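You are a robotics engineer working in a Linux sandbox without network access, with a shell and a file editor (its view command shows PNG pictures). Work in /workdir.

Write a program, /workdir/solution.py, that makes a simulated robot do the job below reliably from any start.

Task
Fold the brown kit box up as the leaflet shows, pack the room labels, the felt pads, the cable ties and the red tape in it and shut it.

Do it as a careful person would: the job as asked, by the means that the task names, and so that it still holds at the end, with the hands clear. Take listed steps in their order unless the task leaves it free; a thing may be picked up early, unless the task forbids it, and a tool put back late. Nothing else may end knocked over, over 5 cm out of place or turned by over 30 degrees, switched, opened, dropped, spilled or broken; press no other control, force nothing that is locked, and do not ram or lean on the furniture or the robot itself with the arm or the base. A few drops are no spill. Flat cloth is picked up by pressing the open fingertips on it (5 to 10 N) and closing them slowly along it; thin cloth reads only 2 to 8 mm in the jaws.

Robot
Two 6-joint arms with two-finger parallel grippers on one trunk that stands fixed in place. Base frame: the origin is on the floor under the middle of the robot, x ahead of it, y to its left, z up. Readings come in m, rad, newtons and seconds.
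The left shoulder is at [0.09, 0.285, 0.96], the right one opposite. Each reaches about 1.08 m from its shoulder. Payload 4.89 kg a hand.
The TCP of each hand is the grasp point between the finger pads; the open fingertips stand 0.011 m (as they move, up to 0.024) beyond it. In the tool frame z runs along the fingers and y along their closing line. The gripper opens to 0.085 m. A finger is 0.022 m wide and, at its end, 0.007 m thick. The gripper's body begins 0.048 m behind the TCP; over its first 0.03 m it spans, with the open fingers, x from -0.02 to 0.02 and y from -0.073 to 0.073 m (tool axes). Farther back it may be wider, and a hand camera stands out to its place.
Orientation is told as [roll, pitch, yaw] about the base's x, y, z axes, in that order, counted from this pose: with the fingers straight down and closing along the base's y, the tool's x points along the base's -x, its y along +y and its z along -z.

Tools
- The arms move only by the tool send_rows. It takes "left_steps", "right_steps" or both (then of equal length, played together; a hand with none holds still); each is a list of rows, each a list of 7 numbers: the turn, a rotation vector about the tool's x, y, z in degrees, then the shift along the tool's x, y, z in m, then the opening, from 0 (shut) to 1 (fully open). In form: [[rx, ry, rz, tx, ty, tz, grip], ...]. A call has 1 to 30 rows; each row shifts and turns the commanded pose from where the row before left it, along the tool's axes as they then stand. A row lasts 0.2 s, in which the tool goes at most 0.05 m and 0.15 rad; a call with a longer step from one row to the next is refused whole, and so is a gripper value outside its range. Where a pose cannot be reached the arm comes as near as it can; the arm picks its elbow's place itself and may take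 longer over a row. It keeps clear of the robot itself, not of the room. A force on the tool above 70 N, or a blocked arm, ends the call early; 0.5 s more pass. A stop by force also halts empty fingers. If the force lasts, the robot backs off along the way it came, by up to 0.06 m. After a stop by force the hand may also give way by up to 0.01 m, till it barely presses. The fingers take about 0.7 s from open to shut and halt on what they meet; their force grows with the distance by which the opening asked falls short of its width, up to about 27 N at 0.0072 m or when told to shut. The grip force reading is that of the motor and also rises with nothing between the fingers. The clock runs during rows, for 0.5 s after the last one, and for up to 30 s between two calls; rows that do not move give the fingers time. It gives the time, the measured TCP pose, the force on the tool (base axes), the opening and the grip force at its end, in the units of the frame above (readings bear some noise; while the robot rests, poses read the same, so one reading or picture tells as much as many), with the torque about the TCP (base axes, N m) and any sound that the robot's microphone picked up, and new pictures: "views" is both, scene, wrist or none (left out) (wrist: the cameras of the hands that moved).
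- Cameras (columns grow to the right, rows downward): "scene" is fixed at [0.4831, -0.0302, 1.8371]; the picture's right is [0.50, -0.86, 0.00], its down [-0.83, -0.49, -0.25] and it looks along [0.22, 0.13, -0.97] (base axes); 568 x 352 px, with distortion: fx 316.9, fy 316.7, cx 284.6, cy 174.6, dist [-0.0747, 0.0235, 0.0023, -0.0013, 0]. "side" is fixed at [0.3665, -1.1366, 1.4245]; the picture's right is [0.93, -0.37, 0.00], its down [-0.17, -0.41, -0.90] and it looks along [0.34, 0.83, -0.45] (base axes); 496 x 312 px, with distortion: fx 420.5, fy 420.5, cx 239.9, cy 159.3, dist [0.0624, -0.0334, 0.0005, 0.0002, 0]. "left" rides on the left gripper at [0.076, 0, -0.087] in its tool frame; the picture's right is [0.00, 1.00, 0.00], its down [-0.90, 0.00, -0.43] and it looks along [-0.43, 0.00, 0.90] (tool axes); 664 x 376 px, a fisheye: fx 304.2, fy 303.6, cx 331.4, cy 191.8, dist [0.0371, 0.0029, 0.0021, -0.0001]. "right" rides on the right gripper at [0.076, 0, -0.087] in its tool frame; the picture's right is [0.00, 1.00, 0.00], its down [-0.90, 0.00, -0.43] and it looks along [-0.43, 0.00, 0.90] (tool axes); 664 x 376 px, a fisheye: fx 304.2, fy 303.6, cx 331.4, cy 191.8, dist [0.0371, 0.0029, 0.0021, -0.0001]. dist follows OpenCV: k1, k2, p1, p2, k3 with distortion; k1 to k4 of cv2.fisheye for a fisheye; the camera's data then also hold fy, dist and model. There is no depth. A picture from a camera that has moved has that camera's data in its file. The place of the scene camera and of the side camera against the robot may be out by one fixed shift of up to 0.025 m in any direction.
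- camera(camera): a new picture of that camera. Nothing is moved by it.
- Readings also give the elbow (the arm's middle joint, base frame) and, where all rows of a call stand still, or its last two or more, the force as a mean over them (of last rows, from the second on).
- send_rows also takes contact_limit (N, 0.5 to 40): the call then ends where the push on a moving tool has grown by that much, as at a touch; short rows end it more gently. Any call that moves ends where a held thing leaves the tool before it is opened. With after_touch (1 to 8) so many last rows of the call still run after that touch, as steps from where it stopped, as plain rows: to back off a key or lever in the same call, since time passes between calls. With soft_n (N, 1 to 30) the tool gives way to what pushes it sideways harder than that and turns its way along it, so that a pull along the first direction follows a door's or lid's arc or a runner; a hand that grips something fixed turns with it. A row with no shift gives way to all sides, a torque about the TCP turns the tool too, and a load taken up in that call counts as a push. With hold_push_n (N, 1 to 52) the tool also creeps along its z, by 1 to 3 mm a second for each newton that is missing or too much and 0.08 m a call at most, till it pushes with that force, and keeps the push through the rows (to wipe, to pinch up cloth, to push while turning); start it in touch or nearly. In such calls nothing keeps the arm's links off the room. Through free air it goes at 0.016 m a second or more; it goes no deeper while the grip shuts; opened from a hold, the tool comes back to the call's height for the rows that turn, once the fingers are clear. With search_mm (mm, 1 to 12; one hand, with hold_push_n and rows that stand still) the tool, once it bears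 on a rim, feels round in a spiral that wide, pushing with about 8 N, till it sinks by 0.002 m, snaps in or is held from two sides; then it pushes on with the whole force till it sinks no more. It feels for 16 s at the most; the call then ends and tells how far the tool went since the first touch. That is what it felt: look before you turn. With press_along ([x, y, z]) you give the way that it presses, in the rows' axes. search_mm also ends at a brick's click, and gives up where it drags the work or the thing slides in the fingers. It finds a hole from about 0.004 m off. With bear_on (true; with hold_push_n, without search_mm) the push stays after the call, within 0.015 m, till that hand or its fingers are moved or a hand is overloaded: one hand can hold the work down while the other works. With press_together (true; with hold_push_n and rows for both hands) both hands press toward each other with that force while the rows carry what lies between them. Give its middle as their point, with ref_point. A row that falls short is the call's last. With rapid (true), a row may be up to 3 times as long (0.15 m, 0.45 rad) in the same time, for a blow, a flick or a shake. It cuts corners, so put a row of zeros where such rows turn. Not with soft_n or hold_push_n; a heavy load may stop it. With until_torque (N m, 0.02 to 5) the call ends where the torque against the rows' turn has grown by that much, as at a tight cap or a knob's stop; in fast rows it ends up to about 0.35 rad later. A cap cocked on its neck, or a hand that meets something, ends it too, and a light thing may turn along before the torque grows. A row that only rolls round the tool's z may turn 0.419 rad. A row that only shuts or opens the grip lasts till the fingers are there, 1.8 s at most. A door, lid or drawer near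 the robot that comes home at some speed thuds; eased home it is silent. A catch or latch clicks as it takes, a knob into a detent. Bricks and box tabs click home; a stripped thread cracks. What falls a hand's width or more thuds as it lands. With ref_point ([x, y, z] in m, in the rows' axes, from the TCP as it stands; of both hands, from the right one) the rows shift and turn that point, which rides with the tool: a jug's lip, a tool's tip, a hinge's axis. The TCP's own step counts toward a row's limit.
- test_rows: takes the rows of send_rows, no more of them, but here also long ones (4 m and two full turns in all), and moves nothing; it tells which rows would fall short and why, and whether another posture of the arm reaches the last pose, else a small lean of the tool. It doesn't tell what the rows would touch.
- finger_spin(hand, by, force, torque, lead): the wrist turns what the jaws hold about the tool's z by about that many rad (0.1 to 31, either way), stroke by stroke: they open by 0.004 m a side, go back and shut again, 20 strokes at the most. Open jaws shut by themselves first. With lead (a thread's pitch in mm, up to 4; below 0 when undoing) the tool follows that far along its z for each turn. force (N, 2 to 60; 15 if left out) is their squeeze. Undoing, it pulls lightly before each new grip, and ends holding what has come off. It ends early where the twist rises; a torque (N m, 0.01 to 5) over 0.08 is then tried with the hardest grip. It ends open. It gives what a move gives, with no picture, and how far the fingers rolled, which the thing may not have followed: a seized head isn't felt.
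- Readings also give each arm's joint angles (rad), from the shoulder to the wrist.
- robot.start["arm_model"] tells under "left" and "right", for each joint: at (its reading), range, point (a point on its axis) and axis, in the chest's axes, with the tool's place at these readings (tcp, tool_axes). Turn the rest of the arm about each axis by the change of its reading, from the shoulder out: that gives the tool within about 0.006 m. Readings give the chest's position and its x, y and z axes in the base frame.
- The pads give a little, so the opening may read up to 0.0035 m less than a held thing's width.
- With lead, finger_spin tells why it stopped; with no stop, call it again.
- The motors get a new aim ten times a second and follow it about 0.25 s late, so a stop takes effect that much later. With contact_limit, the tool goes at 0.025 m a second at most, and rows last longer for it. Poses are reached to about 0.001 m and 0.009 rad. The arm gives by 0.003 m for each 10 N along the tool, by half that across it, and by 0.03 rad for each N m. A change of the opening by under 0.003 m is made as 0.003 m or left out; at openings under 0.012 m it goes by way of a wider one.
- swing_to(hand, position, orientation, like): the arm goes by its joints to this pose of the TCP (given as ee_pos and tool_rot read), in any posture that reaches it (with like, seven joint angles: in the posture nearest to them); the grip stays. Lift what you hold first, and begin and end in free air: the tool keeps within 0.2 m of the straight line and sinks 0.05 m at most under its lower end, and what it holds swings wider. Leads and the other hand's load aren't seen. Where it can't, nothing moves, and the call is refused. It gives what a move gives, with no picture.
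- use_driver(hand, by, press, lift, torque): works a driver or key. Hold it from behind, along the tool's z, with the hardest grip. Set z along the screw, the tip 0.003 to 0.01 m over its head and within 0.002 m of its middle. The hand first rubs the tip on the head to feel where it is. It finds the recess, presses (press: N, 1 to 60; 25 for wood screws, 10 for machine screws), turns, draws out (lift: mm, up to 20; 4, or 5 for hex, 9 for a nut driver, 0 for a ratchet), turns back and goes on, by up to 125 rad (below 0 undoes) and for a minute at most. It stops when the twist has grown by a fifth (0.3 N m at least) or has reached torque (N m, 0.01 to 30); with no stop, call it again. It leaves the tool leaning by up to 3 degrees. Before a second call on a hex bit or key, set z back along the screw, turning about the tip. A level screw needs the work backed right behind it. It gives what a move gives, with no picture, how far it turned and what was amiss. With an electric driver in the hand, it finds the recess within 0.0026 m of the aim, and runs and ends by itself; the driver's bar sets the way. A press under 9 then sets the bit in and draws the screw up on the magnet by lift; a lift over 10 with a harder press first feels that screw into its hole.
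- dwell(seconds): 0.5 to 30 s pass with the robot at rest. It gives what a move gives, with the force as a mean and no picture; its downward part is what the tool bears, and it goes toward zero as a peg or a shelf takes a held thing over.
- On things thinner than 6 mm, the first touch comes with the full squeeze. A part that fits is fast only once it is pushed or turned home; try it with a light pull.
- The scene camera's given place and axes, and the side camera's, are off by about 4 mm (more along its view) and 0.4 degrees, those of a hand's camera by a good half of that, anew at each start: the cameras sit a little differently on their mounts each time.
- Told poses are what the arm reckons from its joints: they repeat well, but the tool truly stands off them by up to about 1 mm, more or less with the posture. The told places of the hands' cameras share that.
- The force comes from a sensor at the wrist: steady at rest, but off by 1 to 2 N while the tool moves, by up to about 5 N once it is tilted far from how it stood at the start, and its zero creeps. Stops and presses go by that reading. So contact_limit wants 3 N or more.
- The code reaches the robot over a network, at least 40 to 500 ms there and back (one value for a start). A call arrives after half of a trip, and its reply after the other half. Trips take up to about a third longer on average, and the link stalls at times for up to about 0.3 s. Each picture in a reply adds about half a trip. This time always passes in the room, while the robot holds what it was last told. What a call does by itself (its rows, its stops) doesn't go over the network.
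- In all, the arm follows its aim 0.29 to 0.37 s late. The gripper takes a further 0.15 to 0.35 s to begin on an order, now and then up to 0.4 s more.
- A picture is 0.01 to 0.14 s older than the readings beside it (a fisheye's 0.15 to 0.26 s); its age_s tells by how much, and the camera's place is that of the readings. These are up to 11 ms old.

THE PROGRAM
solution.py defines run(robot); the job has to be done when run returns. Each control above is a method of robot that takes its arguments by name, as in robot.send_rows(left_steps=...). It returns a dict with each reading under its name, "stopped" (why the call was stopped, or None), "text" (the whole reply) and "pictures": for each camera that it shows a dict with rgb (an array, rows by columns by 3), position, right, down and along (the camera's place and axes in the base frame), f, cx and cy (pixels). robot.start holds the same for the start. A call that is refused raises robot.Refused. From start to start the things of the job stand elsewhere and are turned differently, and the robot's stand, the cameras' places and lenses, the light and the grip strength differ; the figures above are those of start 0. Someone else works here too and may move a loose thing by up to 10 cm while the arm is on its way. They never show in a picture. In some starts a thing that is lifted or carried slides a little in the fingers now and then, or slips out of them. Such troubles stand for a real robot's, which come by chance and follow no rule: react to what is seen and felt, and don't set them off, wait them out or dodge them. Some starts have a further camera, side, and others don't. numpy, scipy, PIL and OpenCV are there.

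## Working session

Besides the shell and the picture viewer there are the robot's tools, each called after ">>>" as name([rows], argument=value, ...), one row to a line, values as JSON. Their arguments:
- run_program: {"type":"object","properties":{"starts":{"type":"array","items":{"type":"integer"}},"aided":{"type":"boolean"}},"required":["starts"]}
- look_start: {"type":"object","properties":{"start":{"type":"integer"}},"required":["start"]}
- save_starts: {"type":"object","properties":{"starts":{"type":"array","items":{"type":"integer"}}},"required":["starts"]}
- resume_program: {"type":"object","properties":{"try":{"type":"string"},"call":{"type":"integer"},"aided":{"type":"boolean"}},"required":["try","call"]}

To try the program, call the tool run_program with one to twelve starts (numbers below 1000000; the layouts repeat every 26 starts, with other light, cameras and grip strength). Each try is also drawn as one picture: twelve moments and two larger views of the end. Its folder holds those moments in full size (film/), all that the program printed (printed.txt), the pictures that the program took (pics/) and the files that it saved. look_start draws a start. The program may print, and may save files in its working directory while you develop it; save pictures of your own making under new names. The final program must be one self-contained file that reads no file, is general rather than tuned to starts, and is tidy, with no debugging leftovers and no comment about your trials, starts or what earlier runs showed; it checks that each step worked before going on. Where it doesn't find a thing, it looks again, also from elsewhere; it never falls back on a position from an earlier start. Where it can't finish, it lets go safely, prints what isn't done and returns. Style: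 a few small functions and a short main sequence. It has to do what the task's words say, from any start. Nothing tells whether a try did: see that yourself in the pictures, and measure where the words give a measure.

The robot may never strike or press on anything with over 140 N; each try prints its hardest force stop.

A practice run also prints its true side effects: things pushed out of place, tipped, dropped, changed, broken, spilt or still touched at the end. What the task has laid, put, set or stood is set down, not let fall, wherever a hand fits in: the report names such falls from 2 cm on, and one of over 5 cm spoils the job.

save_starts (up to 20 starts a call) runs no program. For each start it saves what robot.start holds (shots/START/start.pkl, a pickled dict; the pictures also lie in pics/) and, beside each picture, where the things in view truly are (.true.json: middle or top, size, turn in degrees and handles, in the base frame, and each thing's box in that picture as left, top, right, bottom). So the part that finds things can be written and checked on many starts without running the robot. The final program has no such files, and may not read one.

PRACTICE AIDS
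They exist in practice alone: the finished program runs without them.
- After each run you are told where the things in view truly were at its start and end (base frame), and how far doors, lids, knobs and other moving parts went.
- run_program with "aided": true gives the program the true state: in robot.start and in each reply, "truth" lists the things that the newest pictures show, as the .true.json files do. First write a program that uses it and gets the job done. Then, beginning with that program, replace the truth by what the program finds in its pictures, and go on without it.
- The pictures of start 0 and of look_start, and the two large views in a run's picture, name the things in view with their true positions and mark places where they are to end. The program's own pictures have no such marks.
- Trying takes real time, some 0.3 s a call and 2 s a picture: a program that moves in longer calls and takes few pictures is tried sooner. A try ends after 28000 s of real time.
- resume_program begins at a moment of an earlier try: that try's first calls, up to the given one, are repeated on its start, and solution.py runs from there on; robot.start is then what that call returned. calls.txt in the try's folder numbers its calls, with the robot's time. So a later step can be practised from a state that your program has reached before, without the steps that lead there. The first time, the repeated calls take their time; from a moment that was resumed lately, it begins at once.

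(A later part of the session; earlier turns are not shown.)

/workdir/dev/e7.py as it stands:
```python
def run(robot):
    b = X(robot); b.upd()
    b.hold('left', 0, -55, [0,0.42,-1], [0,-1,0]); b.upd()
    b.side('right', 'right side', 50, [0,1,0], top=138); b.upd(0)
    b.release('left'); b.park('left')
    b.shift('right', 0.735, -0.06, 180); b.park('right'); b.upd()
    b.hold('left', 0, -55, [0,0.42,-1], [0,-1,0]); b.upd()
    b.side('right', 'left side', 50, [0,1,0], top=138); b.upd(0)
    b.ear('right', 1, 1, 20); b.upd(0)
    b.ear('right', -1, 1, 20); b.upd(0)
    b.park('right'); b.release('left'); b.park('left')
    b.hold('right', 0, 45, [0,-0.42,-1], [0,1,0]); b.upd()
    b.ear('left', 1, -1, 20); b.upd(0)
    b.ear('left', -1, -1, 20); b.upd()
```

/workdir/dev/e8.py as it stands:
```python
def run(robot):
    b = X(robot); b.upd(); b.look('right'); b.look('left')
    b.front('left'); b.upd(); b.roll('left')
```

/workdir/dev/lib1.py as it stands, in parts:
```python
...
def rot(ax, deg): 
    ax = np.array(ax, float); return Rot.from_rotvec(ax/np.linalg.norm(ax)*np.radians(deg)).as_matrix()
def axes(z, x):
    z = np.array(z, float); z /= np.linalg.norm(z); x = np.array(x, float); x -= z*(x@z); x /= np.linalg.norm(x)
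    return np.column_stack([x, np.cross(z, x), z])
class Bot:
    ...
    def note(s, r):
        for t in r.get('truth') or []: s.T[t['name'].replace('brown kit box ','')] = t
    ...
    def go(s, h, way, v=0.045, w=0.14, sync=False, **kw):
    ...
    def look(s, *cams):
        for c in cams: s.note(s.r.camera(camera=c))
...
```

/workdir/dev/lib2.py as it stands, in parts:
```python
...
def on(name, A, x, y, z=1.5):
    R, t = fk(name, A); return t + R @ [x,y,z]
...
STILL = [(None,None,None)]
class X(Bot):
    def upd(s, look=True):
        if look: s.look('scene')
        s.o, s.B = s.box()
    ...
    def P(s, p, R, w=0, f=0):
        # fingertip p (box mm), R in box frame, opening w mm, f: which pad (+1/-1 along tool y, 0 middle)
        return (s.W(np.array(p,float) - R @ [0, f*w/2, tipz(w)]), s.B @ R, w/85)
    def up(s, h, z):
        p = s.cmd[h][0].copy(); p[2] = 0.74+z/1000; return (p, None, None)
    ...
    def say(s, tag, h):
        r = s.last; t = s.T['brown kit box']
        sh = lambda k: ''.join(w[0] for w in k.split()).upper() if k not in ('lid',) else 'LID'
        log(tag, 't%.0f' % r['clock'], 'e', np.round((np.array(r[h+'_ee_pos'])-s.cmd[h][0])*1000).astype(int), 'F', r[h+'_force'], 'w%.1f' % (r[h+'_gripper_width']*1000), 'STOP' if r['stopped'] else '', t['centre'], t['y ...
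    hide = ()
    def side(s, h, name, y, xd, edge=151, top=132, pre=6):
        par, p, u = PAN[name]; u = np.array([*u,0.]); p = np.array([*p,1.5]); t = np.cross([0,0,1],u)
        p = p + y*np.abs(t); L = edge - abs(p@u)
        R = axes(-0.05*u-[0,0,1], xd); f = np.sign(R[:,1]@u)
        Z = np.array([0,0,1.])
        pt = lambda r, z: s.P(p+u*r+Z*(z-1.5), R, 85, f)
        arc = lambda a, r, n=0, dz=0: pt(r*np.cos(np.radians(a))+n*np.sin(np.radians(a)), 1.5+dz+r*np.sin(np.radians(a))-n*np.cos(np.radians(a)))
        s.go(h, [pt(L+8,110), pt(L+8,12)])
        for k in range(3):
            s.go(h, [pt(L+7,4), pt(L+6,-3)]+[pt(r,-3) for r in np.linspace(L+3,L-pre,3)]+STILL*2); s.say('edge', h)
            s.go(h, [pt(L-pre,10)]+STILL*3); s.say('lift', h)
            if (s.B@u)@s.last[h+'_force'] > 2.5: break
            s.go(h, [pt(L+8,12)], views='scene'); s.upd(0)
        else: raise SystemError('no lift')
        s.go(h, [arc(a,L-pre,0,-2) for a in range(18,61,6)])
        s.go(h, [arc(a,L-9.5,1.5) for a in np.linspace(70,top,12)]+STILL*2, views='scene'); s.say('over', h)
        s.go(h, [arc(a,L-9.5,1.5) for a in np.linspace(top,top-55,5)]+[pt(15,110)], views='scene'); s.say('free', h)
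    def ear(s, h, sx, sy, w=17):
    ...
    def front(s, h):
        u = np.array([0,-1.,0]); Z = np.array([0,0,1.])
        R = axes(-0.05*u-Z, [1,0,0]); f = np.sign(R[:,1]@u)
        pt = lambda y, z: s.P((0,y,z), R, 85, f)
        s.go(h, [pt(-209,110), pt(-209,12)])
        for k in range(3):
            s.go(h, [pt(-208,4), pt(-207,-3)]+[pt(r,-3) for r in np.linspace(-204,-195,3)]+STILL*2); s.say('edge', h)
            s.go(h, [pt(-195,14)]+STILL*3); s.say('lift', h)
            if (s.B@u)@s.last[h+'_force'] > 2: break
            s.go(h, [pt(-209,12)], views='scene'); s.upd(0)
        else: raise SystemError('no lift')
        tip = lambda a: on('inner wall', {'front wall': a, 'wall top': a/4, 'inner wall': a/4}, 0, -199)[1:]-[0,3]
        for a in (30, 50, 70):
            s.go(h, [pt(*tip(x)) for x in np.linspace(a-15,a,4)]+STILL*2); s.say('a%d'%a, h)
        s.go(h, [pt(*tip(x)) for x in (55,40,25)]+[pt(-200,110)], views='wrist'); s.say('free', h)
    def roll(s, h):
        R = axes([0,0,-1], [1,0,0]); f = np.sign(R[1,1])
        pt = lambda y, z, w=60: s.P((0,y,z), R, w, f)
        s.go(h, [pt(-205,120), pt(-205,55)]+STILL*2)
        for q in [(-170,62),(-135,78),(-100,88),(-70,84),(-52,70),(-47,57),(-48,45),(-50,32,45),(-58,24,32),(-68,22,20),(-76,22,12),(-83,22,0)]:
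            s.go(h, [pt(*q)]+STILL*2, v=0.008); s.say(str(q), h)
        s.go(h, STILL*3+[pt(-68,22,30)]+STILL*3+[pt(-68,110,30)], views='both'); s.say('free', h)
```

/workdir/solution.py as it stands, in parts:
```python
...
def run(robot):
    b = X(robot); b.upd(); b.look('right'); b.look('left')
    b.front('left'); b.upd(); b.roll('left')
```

```bash
/workdir/dev/lg
```

```text
runs/019_start14
edge t152 e [1 5 3] F [-0.2, 14.9, 5.1] w85.8  [0.733, -0.057, 0.741] 179.0 0 LBE=91 LFE=89 RBE=57 LS=66 RS=66 RFE=89 
lift t154 e [ 1  4 -1] F [0.1, 9.7, -0.2] w85.8  [0.733, -0.058, 0.741] 179.0 0 LBE=91 LFE=89 RBE=57 LS=66 RS=66 FW=2 RFE=89 WT=4 IW=4 
a30 t156 e [0 0 0] F [-0.3, 0.4, -1.1] w85.1  [0.733, -0.058, 0.741] 179.0 0 LBE=91 LFE=89 RBE=57 LS=66 RS=66 FW=1 RFE=89 
a50 t158 e [0 0 0] F [-0.4, 0.4, -0.8] w85.1  [0.733, -0.058, 0.741] 179.0 0 LBE=91 LFE=89 RBE=57 LS=66 RS=66 FW=1 RFE=89 
a70 t160 e [ 0 -1  0] F [-0.5, 0.1, -0.8] w85.1  [0.733, -0.058, 0.741] 179.0 0 LBE=91 LFE=89 RBE=57 LS=66 RS=66 FW=1 RFE=89 
free t161 e [0 1 0] F [-0.4, 0.5, -0.8] w85.1  [0.733, -0.058, 0.741] 179.0 0 LBE=91 LFE=89 RBE=57 LS=66 RS=66 FW=1 RFE=89 
(-170, 62) t166 e [0 0 0] F [-0.8, 0.5, -0.2] w60.5  [0.733, -0.058, 0.741] 179.0 0 LBE=91 LFE=89 RBE=57 LS=66 RS=66 FW=1 RFE=89 
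(-135, 78) t168 e [0 0 0] F [-0.5, 0.3, -0.7] w60.5  [0.733, -0.058, 0.741] 179.0 0 LBE=91 LFE=89 RBE=57 LS=66 RS=66 FW=1 RFE=89 
(-100, 88) t170 e [0 0 0] F [-0.4, 0.3, -0.7] w60.5  [0.733, -0.058, 0.741] 179.0 0 LBE=91 LFE=89 RBE=57 LS=66 RS=66 FW=1 RFE=89 
(-70, 84) t172 e [-1  0  0] F [-0.2, 0.5, -0.3] w60.5  [0.733, -0.058, 0.741] 179.0 0 LBE=91 LFE=89 RBE=57 LS=66 RS=66 FW=1 RFE=89 
(-52, 70) t174 e [0 0 0] F [-0.7, 0.2, -0.6] w60.5  [0.733, -0.058, 0.741] 179.0 0 LBE=91 LFE=89 RBE=57 LS=66 RS=66 FW=1 RFE=89 
(-47, 57) t175 e [0 0 0] F [-0.5, 0.0, -0.2] w60.5  [0.733, -0.058, 0.741] 179.0 0 LBE=91 LFE=89 RBE=57 LS=66 RS=66 FW=1 RFE=89 
(-48, 45) t177 e [ 0  0 -1] F [-1.2, 0.1, -0.4] w60.5  [0.733, -0.058, 0.741] 179.0 0 LBE=91 LFE=89 RBE=57 LS=66 RS=66 FW=1 RFE=89 
(-50, 32, 45) t178 e [-1  0  1] F [-0.6, 0.5, 0.4] w45.1  [0.733, -0.058, 0.741] 179.0 0 LBE=91 LFE=89 RBE=57 LS=66 RS=66 FW=1 RFE=89 
(-58, 24, 32) t180 e [-1  0  0] F [-0.7, 0.0, -0.1] w32.5  [0.733, -0.058, 0.741] 179.0 0 LBE=91 LFE=89 RBE=57 LS=66 RS=66 FW=1 RFE=89 
(-68, 22, 20) t181 e [0 0 0] F [-0.6, 0.0, -0.2] w20.3  [0.733, -0.058, 0.741] 179.0 0 LBE=91 LFE=89 RBE=57 LS=66 RS=66 FW=1 RFE=89 
(-76, 22, 12) t182 e [-1  0  0] F [-0.6, -0.1, -0.3] w12.3  [0.733, -0.058, 0.741] 179.0 0 LBE=91 LFE=89 RBE=57 LS=66 RS=66 FW=1 RFE=89 
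(-83, 22, 0) t184 e [0 0 0] F [-0.4, 0.0, -0.2] w0.0  [0.733, -0.058, 0.741] 179.0 0 LBE=91 LFE=89 RBE=57 LS=66 RS=66 FW=1 RFE=89 
free t186 e [-1  0  0] F [-0.6, 0.1, -0.8] w30.1  [0.733, -0.058, 0.741] 179.0 0 LBE=91 LFE=89 RBE=57 LS=66 RS=66 FW=1 RFE=89 
91 186.5 s send_rows
```

```bash
cd /workdir; python3 - <<'E'
s=open('dev/lib2.py').read()
s=s.replace("{'front wall': a, 'wall top': a/4, 'inner wall': a/4}, 0, -199)[1:]-[0,3]","{'front wall': a, 'wall top': a*0.7, 'inner wall': a*0.7}, 0, -197)[1:]-[0,3]")
s=s.replace("for a in (30, 50, 70):","for a in (20, 32, 44):").replace("np.linspace(a-15,a,4)","np.linspace(a-12,a,4)").replace("for x in (55,40,25)]","for x in (35,25,15)]")
s=s.replace("pt(-205,120), pt(-205,55)]","pt(-205,120), pt(-205,38)]").replace("[(-170,62),","[(-170,55),")
open('dev/lib2.py','w').write(s)
E
cat dev/lib1.py dev/lib2.py dev/e8.py > solution.py
```

```text
(no output)
```

>>> resume_program(try="018_start14", call=66, aided=true)

```text
start 14: the program ran to its end; ended at 187 s after 25 calls; force stops 0; side effects: sundries box is still touched; picture: runs/020_start14/film.png
truly, at the start (base frame, m): brown kit box middle [0.792, -0.118, 0.741], turned 177.0 degrees; room labels middle [0.895, 0.31, 0.753], turned -87.0 degrees; brown kit box inside top [0.791, -0.12, 0.743], turned 177.0 degrees; felt pads middle [0.828, 0.255, 0.754], turned -95.0 degrees; cable ties middle [0.7, 0.295, 0.753], turned -88.0 degrees; red tape middle [0.767, 0.32, 0.753], turned -90.0 degrees; brown kit box right back ear middle [0.662, -0.224, 0.741], turned to 0.0 degrees (shut 90.0, open 0.0); brown kit box right side middle [0.668, -0.112, 0.741], turned to 0.0 degrees (shut 90.0, open 0.0); brown kit box right lid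 wing middle [0.666, -0.339, 0.741], turned to 0.0 degrees (shut 90.0, open 0.0); brown kit box right front ear middle [0.674, 0.001, 0.741], turned to -0.0 degrees (shut 90.0, open 0.0); goods tray middle [0.8, 0.285, 0.746], turned -90.0 degrees
truly, at the end (base frame, m): brown kit box middle [0.733, -0.058, 0.741], turned 179.0 degrees; room labels middle [0.895, 0.31, 0.753], turned -87.0 degrees; brown kit box inside top [0.733, -0.059, 0.743], turned 179.0 degrees; felt pads middle [0.828, 0.255, 0.754], turned -95.0 degrees; cable ties middle [0.7, 0.295, 0.753], turned -88.0 degrees; red tape middle [0.767, 0.32, 0.753], turned -90.0 degrees; brown kit box back wall middle [0.732, -0.172, 0.742], turned to 0.3 degrees (shut 90.0, open 0.0); brown kit box left back ear middle [0.813, -0.141, 0.778], turned to 90.6 degrees (shut 90.0, open 0.0); brown kit box right back ear middle [0.647, -0.156, 0.776], turned to 56.9 degrees (shut 90.0, open 0.0); brown kit box left side middle [0.841, -0.059, 0.767], turned to 66.3 degrees (shut 90.0, open 0.0); brown kit box right side middle [0.626, -0.057, 0.767], turned to 66.3 degrees (shut 90.0, open 0.0); brown kit box right front ear middle [0.653, 0.027, 0.778], turned to 88.8 degrees (shut 90.0, open 0.0); brown kit box left front ear middle [0.815, 0.025, 0.778], turned to 88.8 degrees (shut 90.0, open 0.0); brown kit box front wall middle [0.734, 0.057, 0.742], turned to 0.5 degrees (shut 90.0, open 0.0); brown kit box wall top middle [0.735, 0.087, 0.742], turned to 3.3 degrees (shut 90.0, open 0.0); brown kit box inner wall middle [0.735, 0.118, 0.744], turned to -1.5 degrees (shut 90.0, open 0.0)
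truly, parts that move: brown kit box right back ear turns from 90 (shut) to 0 (open) degrees: 0 at the start, 0 to 56.9 on the way, 56.9 at the end; brown kit box right side turns from 90 (shut) to 0 (open) degrees: 0 at the start, 0 to 66.4 on the way, 66.3 at the end; brown kit box right lid wing turns from 90 (shut) to 0 (open) degrees: 0 at the start, 0 to 0 on the way, 0 at the end; brown kit box right front ear turns from 90 (shut) to 0 (open) degrees: -0 at the start, -0 to 88.9 on the way, 88.8 at the end; brown kit box back wall turns from 90 (shut) to 0 (open) degrees: 0.2 at the start, 0.2 to 0.3 on the way, 0.3 at the end; brown kit box left back ear turns from 90 (shut) to 0 (open) degrees: 90.7 at the start, 90.6 to 90.7 on the way, 90.6 at the end; brown kit box left front ear turns from 90 (shut) to 0 (open) degrees: 88.8 at the start, 88.8 to 88.8 on the way, 88.8 at the end; brown kit box left side turns from 90 (shut) to 0 (open) degrees: 66.3 at the start, 66.3 to 66.3 on the way, 66.3 at the end
```

```bash
/workdir/dev/lg
```

```text
runs/020_start14
edge t152 e [1 5 3] F [-0.9, 15.0, 4.8] w85.8  [0.733, -0.057, 0.741] 179.0 0 LBE=91 LFE=89 RBE=57 LS=66 RS=66 RFE=89 
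lift t154 e [1 3 0] F [0.5, 9.2, -0.5] w85.8  [0.733, -0.058, 0.741] 179.0 0 LBE=91 LFE=89 RBE=57 LS=66 RS=66 FW=2 RFE=89 WT=5 IW=5 
a20 t156 e [1 2 1] F [-0.5, 6.9, 1.2] w85.8  [0.733, -0.058, 0.741] 179.0 0 LBE=91 LFE=89 RBE=57 LS=66 RS=66 FW=15 RFE=89 WT=18 IW=14 
a32 t158 e [0 0 0] F [-0.8, 0.3, -0.4] w85.1  [0.733, -0.058, 0.741] 179.0 0 LBE=91 LFE=89 RBE=57 LS=66 RS=66 RFE=89 WT=3 IW=-2 
a44 t160 e [-1  0  0] F [-0.3, 0.6, -0.5] w85.1  [0.733, -0.058, 0.741] 179.0 0 LBE=91 LFE=89 RBE=57 LS=66 RS=66 RFE=89 WT=3 IW=-2 
free t161 e [0 0 0] F [-0.5, 0.5, -0.6] w85.1  [0.733, -0.058, 0.741] 179.0 0 LBE=91 LFE=89 RBE=57 LS=66 RS=66 RFE=89 WT=3 IW=-2 
(-170, 55) t166 e [0 0 0] F [-0.7, 0.6, -0.5] w60.5  [0.733, -0.058, 0.741] 179.0 0 LBE=91 LFE=89 RBE=57 LS=66 RS=66 RFE=89 WT=3 IW=-2 
(-135, 78) t168 e [0 0 0] F [-0.6, 0.4, -0.6] w60.5  [0.733, -0.058, 0.741] 179.0 0 LBE=91 LFE=89 RBE=57 LS=66 RS=66 RFE=89 WT=3 IW=-2 
(-100, 88) t170 e [0 0 0] F [-0.6, 0.6, -0.7] w60.5  [0.733, -0.058, 0.741] 179.0 0 LBE=91 LFE=89 RBE=57 LS=66 RS=66 RFE=89 WT=3 IW=-2 
(-70, 84) t172 e [-1  1  0] F [-0.5, 0.5, -0.4] w60.5  [0.733, -0.058, 0.741] 179.0 0 LBE=91 LFE=89 RBE=57 LS=66 RS=66 RFE=89 WT=3 IW=-2 
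(-52, 70) t174 e [-1  0 -1] F [-0.5, 0.8, -0.1] w60.5  [0.733, -0.058, 0.741] 179.0 0 LBE=91 LFE=89 RBE=57 LS=66 RS=66 RFE=89 WT=3 IW=-2 
(-47, 57) t175 e [-1  0  0] F [-0.6, 0.2, 0.1] w60.5  [0.733, -0.058, 0.741] 179.0 0 LBE=91 LFE=89 RBE=57 LS=66 RS=66 RFE=89 WT=3 IW=-2 
(-48, 45) t177 e [0 0 0] F [-0.3, 0.3, -0.4] w60.5  [0.733, -0.058, 0.741] 179.0 0 LBE=91 LFE=89 RBE=57 LS=66 RS=66 RFE=89 WT=3 IW=-2 
(-50, 32, 45) t178 e [0 0 0] F [-0.5, 0.2, -0.4] w45.1  [0.733, -0.058, 0.741] 179.0 0 LBE=91 LFE=89 RBE=57 LS=66 RS=66 RFE=89 WT=3 IW=-2 
(-58, 24, 32) t180 e [0 0 0] F [-0.7, 0.4, -0.4] w32.5  [0.733, -0.058, 0.741] 179.0 0 LBE=91 LFE=89 RBE=57 LS=66 RS=66 RFE=89 WT=3 IW=-2 
(-68, 22, 20) t181 e [0 0 0] F [-0.2, 0.0, -0.3] w20.3  [0.733, -0.058, 0.741] 179.0 0 LBE=91 LFE=89 RBE=57 LS=66 RS=66 RFE=89 WT=3 IW=-2 
(-76, 22, 12) t182 e [ 0  0 -1] F [-0.4, -0.1, -0.4] w12.3  [0.733, -0.058, 0.741] 179.0 0 LBE=91 LFE=89 RBE=57 LS=66 RS=66 RFE=89 WT=3 IW=-2 
(-83, 22, 0) t184 e [0 0 0] F [-0.7, -0.3, -0.6] w0.0  [0.733, -0.058, 0.741] 179.0 0 LBE=91 LFE=89 RBE=57 LS=66 RS=66 RFE=89 WT=3 IW=-2 
free t187 e [-1  0  0] F [-0.6, 0.3, -1.0] w30.1  [0.733, -0.058, 0.741] 179.0 0 LBE=91 LFE=89 RBE=57 LS=66 RS=66 RFE=89 WT=3 IW=-2 
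91 186.7 s send_rows
```

```bash
cd /workdir; python3 - <<'E'
s=open('dev/lib2.py').read()
a=s.index("        tip = lambda a: on('inner wall'"); b=s.index("    def roll")
s=s[:a]+'''        arc = lambda a, r, dz=0: pt(-145-r*np.cos(np.radians(a)), 1.5+dz+r*np.sin(np.radians(a)))
        s.go(h, [arc(a,50,-2) for a in range(18,61,6)]+STILL*2); s.say('arc', h)
        s.go(h, [pt(-160,42), pt(-150,42)]+STILL*2, v=0.006); s.say('arc', h)
        for q in [(-136,68),(-115,80),(-96,86)]:
            s.go(h, [pt(*q)]+STILL*2, v=0.008); s.say(str(q), h)
        s.go(h, [pt(-140,75), pt(-185,60), pt(-195,110)], v=0.015, views='wrist'); s.say('free', h)
'''+s[b:]
s=s.replace("s.go(h, [pt(-195,14)]+STILL*3)","s.go(h, [pt(-195,10)]+STILL*3)")
open('dev/lib2.py','w').write(s)
E
cat dev/lib1.py dev/lib2.py dev/e8.py > solution.py
```

```text
(no output)
```

>>> resume_program(try="018_start14", call=66, aided=true)

```text
start 14: the program ran to its end; ended at 193 s after 27 calls; force stops 0; side effects: sundries box is still touched; picture: runs/021_start14/film.png
truly, at the start (base frame, m): brown kit box middle [0.792, -0.118, 0.741], turned 177.0 degrees; room labels middle [0.895, 0.31, 0.753], turned -87.0 degrees; brown kit box inside top [0.791, -0.12, 0.743], turned 177.0 degrees; felt pads middle [0.828, 0.255, 0.754], turned -95.0 degrees; cable ties middle [0.7, 0.295, 0.753], turned -88.0 degrees; red tape middle [0.767, 0.32, 0.753], turned -90.0 degrees; brown kit box right back ear middle [0.662, -0.224, 0.741], turned to 0.0 degrees (shut 90.0, open 0.0); brown kit box right side middle [0.668, -0.112, 0.741], turned to 0.0 degrees (shut 90.0, open 0.0); brown kit box right lid wing middle [0.666, -0.339, 0.741], turned to 0.0 degrees (shut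 90.0, open 0.0); brown kit box right front ear middle [0.674, 0.001, 0.741], turned to -0.0 degrees (shut 90.0, open 0.0); goods tray middle [0.8, 0.285, 0.746], turned -90.0 degrees
truly, at the end (base frame, m): brown kit box middle [0.733, -0.058, 0.741], turned 179.0 degrees; room labels middle [0.895, 0.31, 0.753], turned -87.0 degrees; brown kit box inside top [0.733, -0.06, 0.743], turned 179.0 degrees; felt pads middle [0.828, 0.255, 0.754], turned -95.0 degrees; cable ties middle [0.7, 0.295, 0.753], turned -88.0 degrees; red tape middle [0.767, 0.32, 0.753], turned -90.0 degrees; brown kit box back wall middle [0.732, -0.172, 0.741], turned to 0.3 degrees (shut 90.0, open 0.0); brown kit box left back ear middle [0.813, -0.142, 0.778], turned to 90.6 degrees (shut 90.0, open 0.0); brown kit box right back ear middle [0.647, -0.156, 0.776], turned to 57.0 degrees (shut 90.0, open 0.0); brown kit box left side middle [0.841, -0.059, 0.767], turned to 66.3 degrees (shut 90.0, open 0.0); brown kit box right side middle [0.626, -0.057, 0.767], turned to 66.3 degrees (shut 90.0, open 0.0); brown kit box right front ear middle [0.653, 0.027, 0.778], turned to 88.8 degrees (shut 90.0, open 0.0); brown kit box left front ear middle [0.815, 0.025, 0.778], turned to 88.8 degrees (shut 90.0, open 0.0); brown kit box front wall middle [0.734, 0.056, 0.741], turned to -0.0 degrees (shut 90.0, open 0.0); brown kit box inner wall middle [0.735, 0.108, 0.762], turned to 46.4 degrees (shut 90.0, open 0.0); brown kit box wall top middle [0.735, 0.087, 0.742], turned to 2.8 degrees (shut 90.0, open 0.0)
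truly, parts that move: brown kit box right back ear turns from 90 (shut) to 0 (open) degrees: 0 at the start, 0 to 57 on the way, 57 at the end; brown kit box right side turns from 90 (shut) to 0 (open) degrees: 0 at the start, 0 to 66.4 on the way, 66.3 at the end; brown kit box right lid wing turns from 90 (shut) to 0 (open) degrees: 0 at the start, 0 to 0 on the way, 0 at the end; brown kit box right front ear turns from 90 (shut) to 0 (open) degrees: -0 at the start, -0 to 88.9 on the way, 88.8 at the end; brown kit box back wall turns from 90 (shut) to 0 (open) degrees: 0.2 at the start, 0.2 to 0.3 on the way, 0.3 at the end; brown kit box left back ear turns from 90 (shut) to 0 (open) degrees: 90.7 at the start, 90.6 to 90.7 on the way, 90.6 at the end; brown kit box left front ear turns from 90 (shut) to 0 (open) degrees: 88.8 at the start, 88.8 to 88.8 on the way, 88.8 at the end; brown kit box left side turns from 90 (shut) to 0 (open) degrees: 66.3 at the start, 66.3 to 66.3 on the way, 66.3 at the end
```

```bash
/workdir/dev/lg | sed 's/LBE=[0-9]* //; s/RBE=[0-9]* //'
```

```text
runs/021_start14
edge t152 e [1 5 3] F [-1.6, 13.2, 6.2] w85.8  [0.733, -0.057, 0.741] 179.0 0 LFE=89 LS=66 RS=66 RFE=89 
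lift t154 e [1 4 0] F [1.7, 10.0, -0.6] w85.8  [0.733, -0.058, 0.741] 179.0 0 LFE=89 LS=66 RS=66 FW=1 RFE=89 WT=4 IW=4 
arc t156 e [1 3 4] F [-1.2, 9.9, 9.1] w85.8  [0.733, -0.058, 0.741] 179.0 0 LFE=89 LS=66 RS=66 RFE=89 WT=14 IW=46 
arc t158 e [1 0 5] F [0.1, 1.4, 9.9] w84.7  [0.733, -0.058, 0.741] 179.0 0 LFE=89 LS=66 RS=66 RFE=89 WT=6 IW=95 
(-136, 68) t160 e [-1  0  0] F [0.1, 0.9, -1.1] w85.1  [0.733, -0.058, 0.741] 179.0 0 LFE=89 LS=66 RS=66 RFE=89 WT=3 IW=46 
(-115, 80) t162 e [-1  0  0] F [-0.6, 0.8, -0.9] w85.1  [0.733, -0.058, 0.741] 179.0 0 LFE=89 LS=66 RS=66 RFE=89 WT=3 IW=46 
(-96, 86) t164 e [-1  0  0] F [-0.3, 0.4, -0.5] w85.1  [0.733, -0.058, 0.741] 179.0 0 LFE=89 LS=66 RS=66 RFE=89 WT=3 IW=46 
free t167 e [-1  0  0] F [-0.3, -0.2, -0.9] w85.1  [0.733, -0.058, 0.741] 179.0 0 LFE=89 LS=66 RS=66 RFE=89 WT=3 IW=46 
(-170, 55) t172 e [ 0  0 -1] F [-0.2, 0.6, -0.5] w60.5  [0.733, -0.058, 0.741] 179.0 0 LFE=89 LS=66 RS=66 RFE=89 WT=3 IW=46 
(-135, 78) t174 e [0 0 0] F [-0.5, 0.5, -0.6] w60.5  [0.733, -0.058, 0.741] 179.0 0 LFE=89 LS=66 RS=66 RFE=89 WT=3 IW=46 
(-100, 88) t176 e [-1  0  0] F [-0.5, 0.7, -0.6] w60.5  [0.733, -0.058, 0.741] 179.0 0 LFE=89 LS=66 RS=66 RFE=89 WT=3 IW=46 
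(-70, 84) t178 e [0 0 0] F [-0.5, 0.5, -0.4] w60.5  [0.733, -0.058, 0.741] 179.0 0 LFE=89 LS=66 RS=66 RFE=89 WT=3 IW=46 
(-52, 70) t180 e [0 0 0] F [-0.7, 0.5, -0.3] w60.5  [0.733, -0.058, 0.741] 179.0 0 LFE=89 LS=66 RS=66 RFE=89 WT=3 IW=46 
(-47, 57) t181 e [0 0 0] F [-0.4, 0.2, 0.0] w60.5  [0.733, -0.058, 0.741] 179.0 0 LFE=89 LS=66 RS=66 RFE=89 WT=3 IW=46 
(-48, 45) t183 e [0 0 0] F [-0.5, 0.1, 0.1] w60.5  [0.733, -0.058, 0.741] 179.0 0 LFE=89 LS=66 RS=66 RFE=89 WT=3 IW=46 
(-50, 32, 45) t184 e [-1  0  0] F [-1.0, 0.3, -0.3] w45.1  [0.733, -0.058, 0.741] 179.0 0 LFE=89 LS=66 RS=66 RFE=89 WT=3 IW=46 
(-58, 24, 32) t186 e [0 0 0] F [-0.9, 0.2, -0.4] w32.5  [0.733, -0.058, 0.741] 179.0 0 LFE=89 LS=66 RS=66 RFE=89 WT=3 IW=46 
(-68, 22, 20) t187 e [0 0 0] F [-0.5, -0.2, -0.7] w20.3  [0.733, -0.058, 0.741] 179.0 0 LFE=89 LS=66 RS=66 RFE=89 WT=3 IW=46 
(-76, 22, 12) t188 e [0 0 0] F [-0.3, -0.5, -0.1] w12.3  [0.733, -0.058, 0.741] 179.0 0 LFE=89 LS=66 RS=66 RFE=89 WT=3 IW=46 
(-83, 22, 0) t190 e [ 0  0 -1] F [-0.1, 0.1, 0.1] w0.0  [0.733, -0.058, 0.741] 179.0 0 LFE=89 LS=66 RS=66 RFE=89 WT=3 IW=46 
free t193 e [-1  0  0] F [-0.5, 0.1, -0.5] w30.1  [0.733, -0.058, 0.741] 179.0 0 LFE=89 LS=66 RS=66 RFE=89 WT=3 IW=46 
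93 192.6 s send_rows
```

```bash
cd /workdir; python3 - <<'E'
s=open('dev/lib2.py').read()
a=s.index("        s.go(h, [pt(-160,42), pt(-150,42)]")
s=s[:a]+'''        s.go(h, [arc(a,52,-1) for a in (68,76,84)]+STILL*2); s.say('arc', h)
        s.go(h, [arc(a,55,-1) for a in (70,55,40)]+[pt(-210,45)], v=0.015); s.say('free', h)
        V = axes(-Z, [1,0,0])
        pv = lambda y, z, w: s.P((0,y,z), V, w, f)
        s.go(h, [pv(-205,45,70)]+STILL*2+[pv(-205,12,70), pv(-190,12,60), pv(-170,20,40), pv(-155,25,15), pv(-148,26,0)]+STILL*4, v=0.01); s.say('pinch', h)
        def carry(a, g=0):
            t = a/6; R = rot([1,0,0], -t) @ V
            return s.P(np.array([0,-86.5-60.5*np.cos(np.radians(a)), 1.5+60.5*np.sin(np.radians(a))]) - R[:,2]*24.5, R, g)
        for a in (30,60,90):
            s.go(h, [carry(x) for x in np.linspace(a-24,a,5)]+STILL*2); s.say('carry', h)
        s.go(h, [carry(x) for x in (75,60,50)]+[carry(50,50)]+STILL*3+[s.up(h,160)], v=0.015, views='wrist'); s.say('free', h)
    def roll(s, h):
        def pt(y, z, al=30, w=45):
            R = rot([1,0,0], al) @ axes([0,0,-1], [1,0,0]); return s.P((0,y,z), R, w, np.sign(R[1,1]))
        s.go(h, [pt(-175,140), pt(-175,76)]+STILL*2)
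        for q in [(-125,82),(-95,85),(-70,80),(-49,68),(-46.7,58,20,44),(-50.4,41.3,5,38),(-55,34,0,33),(-62,28.7,0,26.5),(-70,25,0,18),(-78,23.5,0,10),(-83,23.5,0,0)]:
            s.go(h, [pt(*q)]+STILL*2, v=0.008); s.say(str(q), h)
        s.go(h, STILL*3+[pt(-68,22,0,30)]+STILL*3+[pt(-68,110,0,30)], views='both'); s.say('free', h)
'''
open('dev/lib2.py','w').write(s)
E
cat dev/lib1.py dev/lib2.py dev/e8.py > solution.py
```

```text
(no output)
```

>>> resume_program(try="018_start14", call=66, aided=true)

```text
start 14: the program ran to its end; ended at 209 s after 30 calls; force stops 0; side effects: sundries box is still touched; picture: runs/022_start14/film.png
truly, at the start (base frame, m): brown kit box middle [0.792, -0.118, 0.741], turned 177.0 degrees; room labels middle [0.895, 0.31, 0.753], turned -87.0 degrees; brown kit box inside top [0.791, -0.12, 0.743], turned 177.0 degrees; felt pads middle [0.828, 0.255, 0.754], turned -95.0 degrees; cable ties middle [0.7, 0.295, 0.753], turned -88.0 degrees; red tape middle [0.767, 0.32, 0.753], turned -90.0 degrees; brown kit box right back ear middle [0.662, -0.224, 0.741], turned to 0.0 degrees (shut 90.0, open 0.0); brown kit box right side middle [0.668, -0.112, 0.741], turned to 0.0 degrees (shut 90.0, open 0.0); brown kit box right lid wing middle [0.666, -0.339, 0.741], turned to 0.0 degrees (shut 90.0, open 0.0); brown kit box right front ear middle [0.674, 0.001, 0.741], turned to -0.0 degrees (shut 90.0, open 0.0); goods tray middle [0.8, 0.285, 0.746], turned -90.0 degrees
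truly, at the end (base frame, m): brown kit box middle [0.733, -0.058, 0.741], turned 180.0 degrees; room labels middle [0.895, 0.31, 0.753], turned -87.0 degrees; brown kit box inside top [0.733, -0.06, 0.743], turned 180.0 degrees; felt pads middle [0.828, 0.255, 0.754], turned -95.0 degrees; cable ties middle [0.7, 0.295, 0.753], turned -88.0 degrees; red tape middle [0.767, 0.32, 0.753], turned -90.0 degrees; brown kit box back wall middle [0.733, -0.172, 0.742], turned to 0.0 degrees (shut 90.0, open 0.0); brown kit box inner wall middle [0.734, 0.058, 0.818], turned to 46.7 degrees (shut 90.0, open 0.0); brown kit box left back ear middle [0.812, -0.141, 0.778], turned to 90.5 degrees (shut 90.0, open 0.0); brown kit box wall top middle [0.734, 0.063, 0.789], turned to 3.3 degrees (shut 90.0, open 0.0); brown kit box right back ear middle [0.65, -0.157, 0.776], turned to 57.0 degrees (shut 90.0, open 0.0); brown kit box front wall middle [0.734, 0.045, 0.764], turned to 53.8 degrees (shut 90.0, open 0.0); brown kit box left side middle [0.84, -0.059, 0.767], turned to 68.5 degrees (shut 90.0, open 0.0); brown kit box right side middle [0.627, -0.058, 0.767], turned to 69.1 degrees (shut 90.0, open 0.0); brown kit box right front ear middle [0.655, 0.026, 0.778], turned to 88.9 degrees (shut 90.0, open 0.0); brown kit box left front ear middle [0.813, 0.025, 0.778], turned to 88.8 degrees (shut 90.0, open 0.0)
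truly, parts that move: brown kit box right back ear turns from 90 (shut) to 0 (open) degrees: 0 at the start, 0 to 57 on the way, 57 at the end; brown kit box right side turns from 90 (shut) to 0 (open) degrees: 0 at the start, 0 to 74.9 on the way, 69.1 at the end; brown kit box right lid wing turns from 90 (shut) to 0 (open) degrees: 0 at the start, 0 to 0 on the way, 0 at the end; brown kit box right front ear turns from 90 (shut) to 0 (open) degrees: -0 at the start, -0 to 117.2 on the way, 88.9 at the end; brown kit box back wall turns from 90 (shut) to 0 (open) degrees: 0.2 at the start, 0 to 1.7 on the way, 0 at the end; brown kit box left back ear turns from 90 (shut) to 0 (open) degrees: 90.7 at the start, 90.5 to 90.7 on the way, 90.5 at the end; brown kit box left front ear turns from 90 (shut) to 0 (open) degrees: 88.8 at the start, 88.8 to 117.2 on the way, 88.8 at the end; brown kit box left side turns from 90 (shut) to 0 (open) degrees: 66.3 at the start, 66.3 to 74.8 on the way, 68.5 at the end
```

```bash
/workdir/dev/lg 220 | sed 's/LBE=[0-9]* //; s/RBE=[0-9]* //'
```

```text
runs/022_start14
edge t152 e [1 5 3] F [-0.8, 14.2, 6.1] w85.8  [0.733, -0.057, 0.741] 179.0 0 LFE=89 LS=66 RS=66 RFE=89 
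lift t154 e [1 4 0] F [1.5, 10.8, -0.2] w85.8  [0.733, -0.058, 0.741] 179.0 0 LFE=89 LS=66 RS=66 FW=1 RFE=89 WT=4 IW=4 
arc t156 e [1 4 4] F [0.3, 9.5, 8.5] w85.8  [0.733, -0.058, 0.741] 179.0 0 LFE=89 LS=66 RS=66 RFE=89 WT=14 IW=45 
arc t158 e [1 2 3] F [0.5, 4.1, 5.1] w85.8  [0.733, -0.058, 0.741] 179.0 0 LFE=89 LS=66 RS=66 RFE=89 WT=13 IW=71 
free t160 e [-1  0  0] F [-0.1, 0.2, -0.7] w85.1  [0.733, -0.058, 0.741] 179.0 0 LFE=89 LS=66 RS=66 RFE=89 WT=2 IW=34 
pinch t165 e [ 0 -1  0] F [-0.8, -2.1, 0.1] w3.2  [0.733, -0.058, 0.741] 179.0 0 LFE=89 LS=66 RS=66 FW=5 RFE=89 WT=12 IW=72 
carry t167 e [ 0 -1 -2] F [1.1, -3.9, -6.0] w3.2  [0.733, -0.058, 0.742] 179.0 0 LFE=89 LS=66 RS=66 FW=33 RFE=89 WT=8 IW=53 
carry t169 e [ 0 -1  0] F [1.3, 0.7, -5.6] w3.2  [0.733, -0.058, 0.744] 179.0 1 BW=2 LFE=89 LS=66 RS=66 FW=60 RFE=89 WT=4 IW=35 
carry t171 e [0 1 0] F [1.1, 3.8, -6.4] w3.2  [0.733, -0.058, 0.744] 180.0 2 BW=2 LFE=89 LS=66 RS=66 FW=88 RFE=89 WT=-1 IW=16 
free t175 e [-1  0  0] F [-0.6, 1.1, -0.5] w49.7  [0.733, -0.058, 0.741] 180.0 0 LFE=89 LS=66 RS=66 FW=43 RFE=89 WT=3 IW=37 
(-125, 82) t180 e [0 0 0] F [0.3, -0.2, -1.1] w44.8  [0.733, -0.058, 0.741] 180.0 0 LFE=89 LS=66 RS=66 FW=54 RFE=89 WT=4 IW=40 
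(-95, 85) t182 e [0 0 0] F [1.2, 0.3, 0.0] w44.8  [0.733, -0.058, 0.741] 180.0 0 LFE=89 LS=66 RS=66 FW=72 RFE=89 WT=5 IW=44 
(-70, 80) t184 e [0 0 1] F [0.4, 1.0, 0.6] w44.8  [0.733, -0.058, 0.741] 180.0 0 LFE=92 LS=66 RS=66 FW=86 RFE=92 WT=7 IW=50 
(-49, 68) t186 e [0 1 4] F [-3.1, 3.0, 6.9] w45.8  [0.733, -0.058, 0.741] 180.0 0 LFE=115 LS=70 RS=70 FW=98 RFE=115 WT=9 IW=55 
(-46.7, 58, 20, 44) t188 e [ 0 -1 10] F [-3.0, -1.1, 18.1] w47.3  [0.733, -0.058, 0.741] 180.0 0 LFE=117 LS=70 RS=71 FW=98 RFE=117 WT=10 IW=59 
(-50.4, 41.3, 5, 38) t190 e [1 0 3] F [0.4, 1.7, 7.0] w42.3  [0.733, -0.058, 0.741] 180.0 0 LFE=111 LS=70 RS=70 FW=95 RFE=111 WT=8 IW=62 
(-55, 34, 0, 33) t192 e [ 1 -2  9] F [-1.8, -1.0, 16.1] w40.9  [0.733, -0.058, 0.741] 180.0 0 LFE=114 LS=71 RS=72 FW=96 RFE=114 WT=8 IW=65 
(-62, 28.7, 0, 26.5) t194 e [ 1 -4 12] F [-2.7, -6.0, 23.8] w41.3  [0.733, -0.058, 0.741] 179.0 0 LFE=112 LS=71 RS=72 FW=94 RFE=112 WT=8 IW=68 
(-70, 25, 0, 18) t195 e [ 1 -5 15] F [-2.9, -10.2, 26.8] w41.3  [0.733, -0.058, 0.741] 179.0 0 LFE=109 LS=71 RS=72 FW=92 RFE=109 WT=8 IW=71 
!! stopped in row 3 (left hand): the held thing left the tool; the comman 
(-78, 23.5, 0, 10) t198 e [ 2 -8 14] F [-2.4, -13.0, 30.2] w41.6  [0.734, -0.058, 0.741] 179.0 0 LFE=107 LS=72 RS=72 FW=89 RFE=107 WT=8 IW=74 
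(-83, 23.5, 0, 0) t204 e [ 2 -6 11] F [-2.0, -9.2, 24.1] w41.6  [0.734, -0.058, 0.741] 179.0 0 LFE=107 LS=75 RS=75 FW=87 RFE=107 WT=8 IW=81 
!! stopped in row 9 (left hand): the held thing left the tool; the comman 
free t209 e [-1 -1  1] F [-0.6, 0.0, -0.3] w30.4  [0.733, -0.058, 0.741] 180.0 0 LFE=89 LS=68 RS=69 FW=54 RFE=89 WT=3 IW=47 
96 209.0 s send_rows
```

```bash
cd /workdir; awk '$2>22 && $2<32' runs/018_start14/calls.txt
cat > dev/e9.py <<'E'
def run(robot):
    b = X(robot); b.upd(); b.look('right'); h = 'right'; s = b
    u = np.array([1.,0,0]); Z = np.array([0,0,1.]); p = np.array([96.5,30,1.5])
    R = axes(-0.05*u-Z, [0,1,0]); f = np.sign(R[:,1]@u)
    pt = lambda r, z: s.P(p+u*r+Z*(z-1.5), R, 85, f)
    arc = lambda a, r=45, n=1.5: pt(r*np.cos(np.radians(a))+n*np.sin(np.radians(a)), 1.5+r*np.sin(np.radians(a))-n*np.cos(np.radians(a)))
    b.go(h, [pt(40,110), pt(40,35)])
    for top, wait in ((138,0),(138,10),(138,30),(150,0),(160,0),(170,0),(170,15),(180,0)):
        b.go(h, [arc(a) for a in np.linspace(60,top,12)]+STILL*2, views='wrist')
        if wait: b.last = robot.dwell(seconds=wait); b.note(b.last)
        b.say(f'{top} {wait}', h)
        b.go(h, [arc(a) for a in np.linspace(top,60,7)]+[pt(40,35)]+STILL*3); b.say('   free', h)
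    b.last = robot.dwell(seconds=30); b.note(b.last); b.say('later', h)
E
cat dev/lib1.py dev/lib2.py dev/e9.py > solution.py
```

```text
12 24.4 s send_rows
13 27.5 s send_rows
14 29.5 s send_rows
15 31.5 s send_rows
```

>>> resume_program(try="018_start14", call=13, aided=true)

```text
start 14: the program ran to its end; ended at 170 s after 23 calls; force stops 0; side effects: sundries box is still touched; picture: runs/023_start14/film.png
truly, at the start (base frame, m): brown kit box middle [0.792, -0.118, 0.741], turned 177.0 degrees; room labels middle [0.895, 0.31, 0.753], turned -87.0 degrees; brown kit box inside top [0.791, -0.12, 0.743], turned 177.0 degrees; felt pads middle [0.828, 0.255, 0.754], turned -95.0 degrees; cable ties middle [0.7, 0.295, 0.753], turned -88.0 degrees; red tape middle [0.767, 0.32, 0.753], turned -90.0 degrees; brown kit box right back ear middle [0.662, -0.224, 0.741], turned to 0.0 degrees (shut 90.0, open 0.0); brown kit box right side middle [0.668, -0.112, 0.741], turned to 0.0 degrees (shut 90.0, open 0.0); brown kit box right lid wing middle [0.666, -0.339, 0.741], turned to 0.0 degrees (shut 90.0, open 0.0); brown kit box right front ear middle [0.674, 0.001, 0.741], turned to -0.0 degrees (shut 90.0, open 0.0); goods tray middle [0.8, 0.285, 0.746], turned -90.0 degrees
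truly, at the end (base frame, m): brown kit box middle [0.794, -0.118, 0.741], turned 178.0 degrees; room labels middle [0.895, 0.31, 0.753], turned -87.0 degrees; brown kit box inside top [0.794, -0.119, 0.743], turned 178.0 degrees; felt pads middle [0.828, 0.255, 0.754], turned -95.0 degrees; cable ties middle [0.7, 0.295, 0.753], turned -88.0 degrees; red tape middle [0.767, 0.32, 0.753], turned -90.0 degrees; brown kit box right side middle [0.7, -0.114, 0.769], turned to 96.4 degrees (shut 90.0, open 0.0); brown kit box front wall middle [0.798, -0.003, 0.742], turned to 0.1 degrees (shut 90.0, open 0.0); brown kit box right back ear middle [0.676, -0.217, 0.771], turned to -44.4 degrees (shut 90.0, open 0.0); brown kit box wall top middle [0.799, 0.028, 0.742], turned to -0.0 degrees (shut 90.0, open 0.0); brown kit box inner wall middle [0.8, 0.058, 0.742], turned to -0.0 degrees (shut 90.0, open 0.0); brown kit box right front ear middle [0.684, -0.009, 0.771], turned to -44.4 degrees (shut 90.0, open 0.0); brown kit box back wall middle [0.789, -0.232, 0.742], turned to 0.1 degrees (shut 90.0, open 0.0); brown kit box left front ear middle [0.922, -0.01, 0.742], turned to 0.0 degrees (shut 90.0, open 0.0); brown kit box left side middle [0.918, -0.122, 0.742], turned to 0.1 degrees (shut 90.0, open 0.0); brown kit box right lid wing middle [0.672, -0.34, 0.742], turned to 0.0 degrees (shut 90.0, open 0.0)
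truly, parts that move: brown kit box right back ear turns from 90 (shut) to 0 (open) degrees: 0 at the start, -78.9 to 0 on the way, -44.4 at the end; brown kit box right side turns from 90 (shut) to 0 (open) degrees: 0 at the start, 0 to 161.7 on the way, 96.4 at the end; brown kit box right lid wing turns from 90 (shut) to 0 (open) degrees: 0 at the start, 0 to 0 on the way, 0 at the end; brown kit box right front ear turns from 90 (shut) to 0 (open) degrees: -0 at the start, -78.9 to -0 on the way, -44.4 at the end; brown kit box front wall turns from 90 (shut) to 0 (open) degrees: -0 at the start, -0 to 0.1 on the way, 0.1 at the end; brown kit box wall top turns from 90 (shut) to 0 (open) degrees: -0 at the start, -0 to -0 on the way, -0 at the end; brown kit box inner wall turns from 90 (shut) to 0 (open) degrees: 0 at the start, 0 to 0 on the way, -0 at the end; brown kit box left front ear turns from 90 (shut) to 0 (open) degrees: -0 at the start, -0 to -0 on the way, 0 at the end
```

```bash
/workdir/dev/lg 220
```

```text
runs/023_start14
138 0 t33 e [-1  0  1] F [-4.1, -1.3, 2.7] w85.1  [0.794, -0.118, 0.741] 178.0 0 RS=135 RFE=-2 RBE=-2 
   free t36 e [0 0 0] F [-0.1, 0.3, 0.5] w85.1  [0.794, -0.118, 0.741] 178.0 0 RS=74 RFE=-1 RBE=-1 
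138 10 t50 e [-1  0  1] F [-3.0, 0.3, 2.9] w85.1  [0.794, -0.118, 0.741] 178.0 0 RS=136 RFE=-2 RBE=-2 
   free t53 e [ 0 -1  0] F [0.4, 0.3, 0.4] w85.1  [0.794, -0.118, 0.741] 178.0 0 RS=80 RFE=-1 RBE=-1 
138 30 t88 e [-1  0  1] F [-2.9, 0.7, 3.4] w85.1  [0.794, -0.118, 0.741] 178.0 0 RS=136 RFE=-3 RBE=-3 
   free t90 e [0 0 0] F [0.7, 0.3, 0.7] w85.1  [0.794, -0.118, 0.741] 178.0 0 RS=81 RFE=-1 RBE=-1 
150 0 t94 e [-2  0  2] F [-9.0, 0.6, 8.2] w85.8  [0.794, -0.118, 0.741] 178.0 0 RS=144 RFE=-19 RBE=-19 
   free t97 e [0 0 0] F [0.3, 0.0, 0.5] w85.1  [0.794, -0.118, 0.741] 178.0 0 RS=83 RFE=-6 RBE=-6 
160 0 t101 e [-2  0  5] F [-10.8, -0.3, 13.6] w85.8  [0.794, -0.118, 0.741] 178.0 0 RS=150 RFE=-38 RBE=-38 
   free t104 e [0 0 0] F [0.8, 0.5, 0.4] w85.1  [0.794, -0.118, 0.741] 178.0 0 RS=86 RFE=-22 RBE=-22 
170 0 t107 e [-1  0  6] F [-6.1, 0.7, 14.3] w85.8  [0.794, -0.118, 0.741] 178.0 0 RS=160 RFE=-74 RBE=-74 
   free t110 e [ 0 -1  0] F [0.4, -0.1, 1.1] w85.1  [0.794, -0.118, 0.741] 178.0 0 RS=90 RFE=-36 RBE=-36 
170 15 t129 e [-1  0  6] F [-5.8, 0.2, 13.2] w85.8  [0.794, -0.118, 0.741] 178.0 0 RS=160 RFE=-77 RBE=-77 
   free t132 e [1 0 0] F [0.6, 0.6, 0.4] w85.1  [0.794, -0.118, 0.741] 178.0 0 RS=96 RFE=-44 RBE=-44 
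180 0 t136 e [-1  0 12] F [-12.1, -1.5, 24.6] w85.8  [0.794, -0.118, 0.741] 178.0 0 RS=162 RFE=-79 RBE=-79 
   free t139 e [1 0 0] F [0.9, 0.0, 1.0] w85.1  [0.794, -0.118, 0.741] 178.0 0 RS=96 RFE=-44 RBE=-44 
later t170 e [1 0 0] F [0.6, 0.1, 0.9] w85.1  [0.794, -0.118, 0.741] 178.0 0 RS=96 RFE=-44 RBE=-44 
36 169.6 s dwell
```

```bash
cd /workdir; python3 - <<'E'
s=open('dev/lib2.py').read()
s=s.replace("""np.linspace(70,top,12)]+STILL*2, views='scene'); s.say('over', h)""","""np.linspace(70,top,12)]+STILL*2); s.dwell(dwell); s.say('over', h)""")
s=s.replace("top=132, pre=6)","top=148, pre=6, dwell=10)")
s=s.replace("np.linspace(top,top-55,5)]+[pt(15,110)]","np.linspace(top,70,7)]+[pt(25,50), pt(25,110)]")
s+='''    def dwell(s, t):
        if t: s.last = s.r.dwell(seconds=t); s.note(s.last)
'''
open('dev/lib2.py','w').write(s)
s=open('dev/e7.py').read().replace(", top=138","").replace(", 20)",", 16)")+"    b.front('left'); b.upd(); b.roll('left')\n"
open('dev/e7.py','w').write(s)
E
cat dev/lib1.py dev/lib2.py dev/e7.py > solution.py
```

```text
(no output)
```

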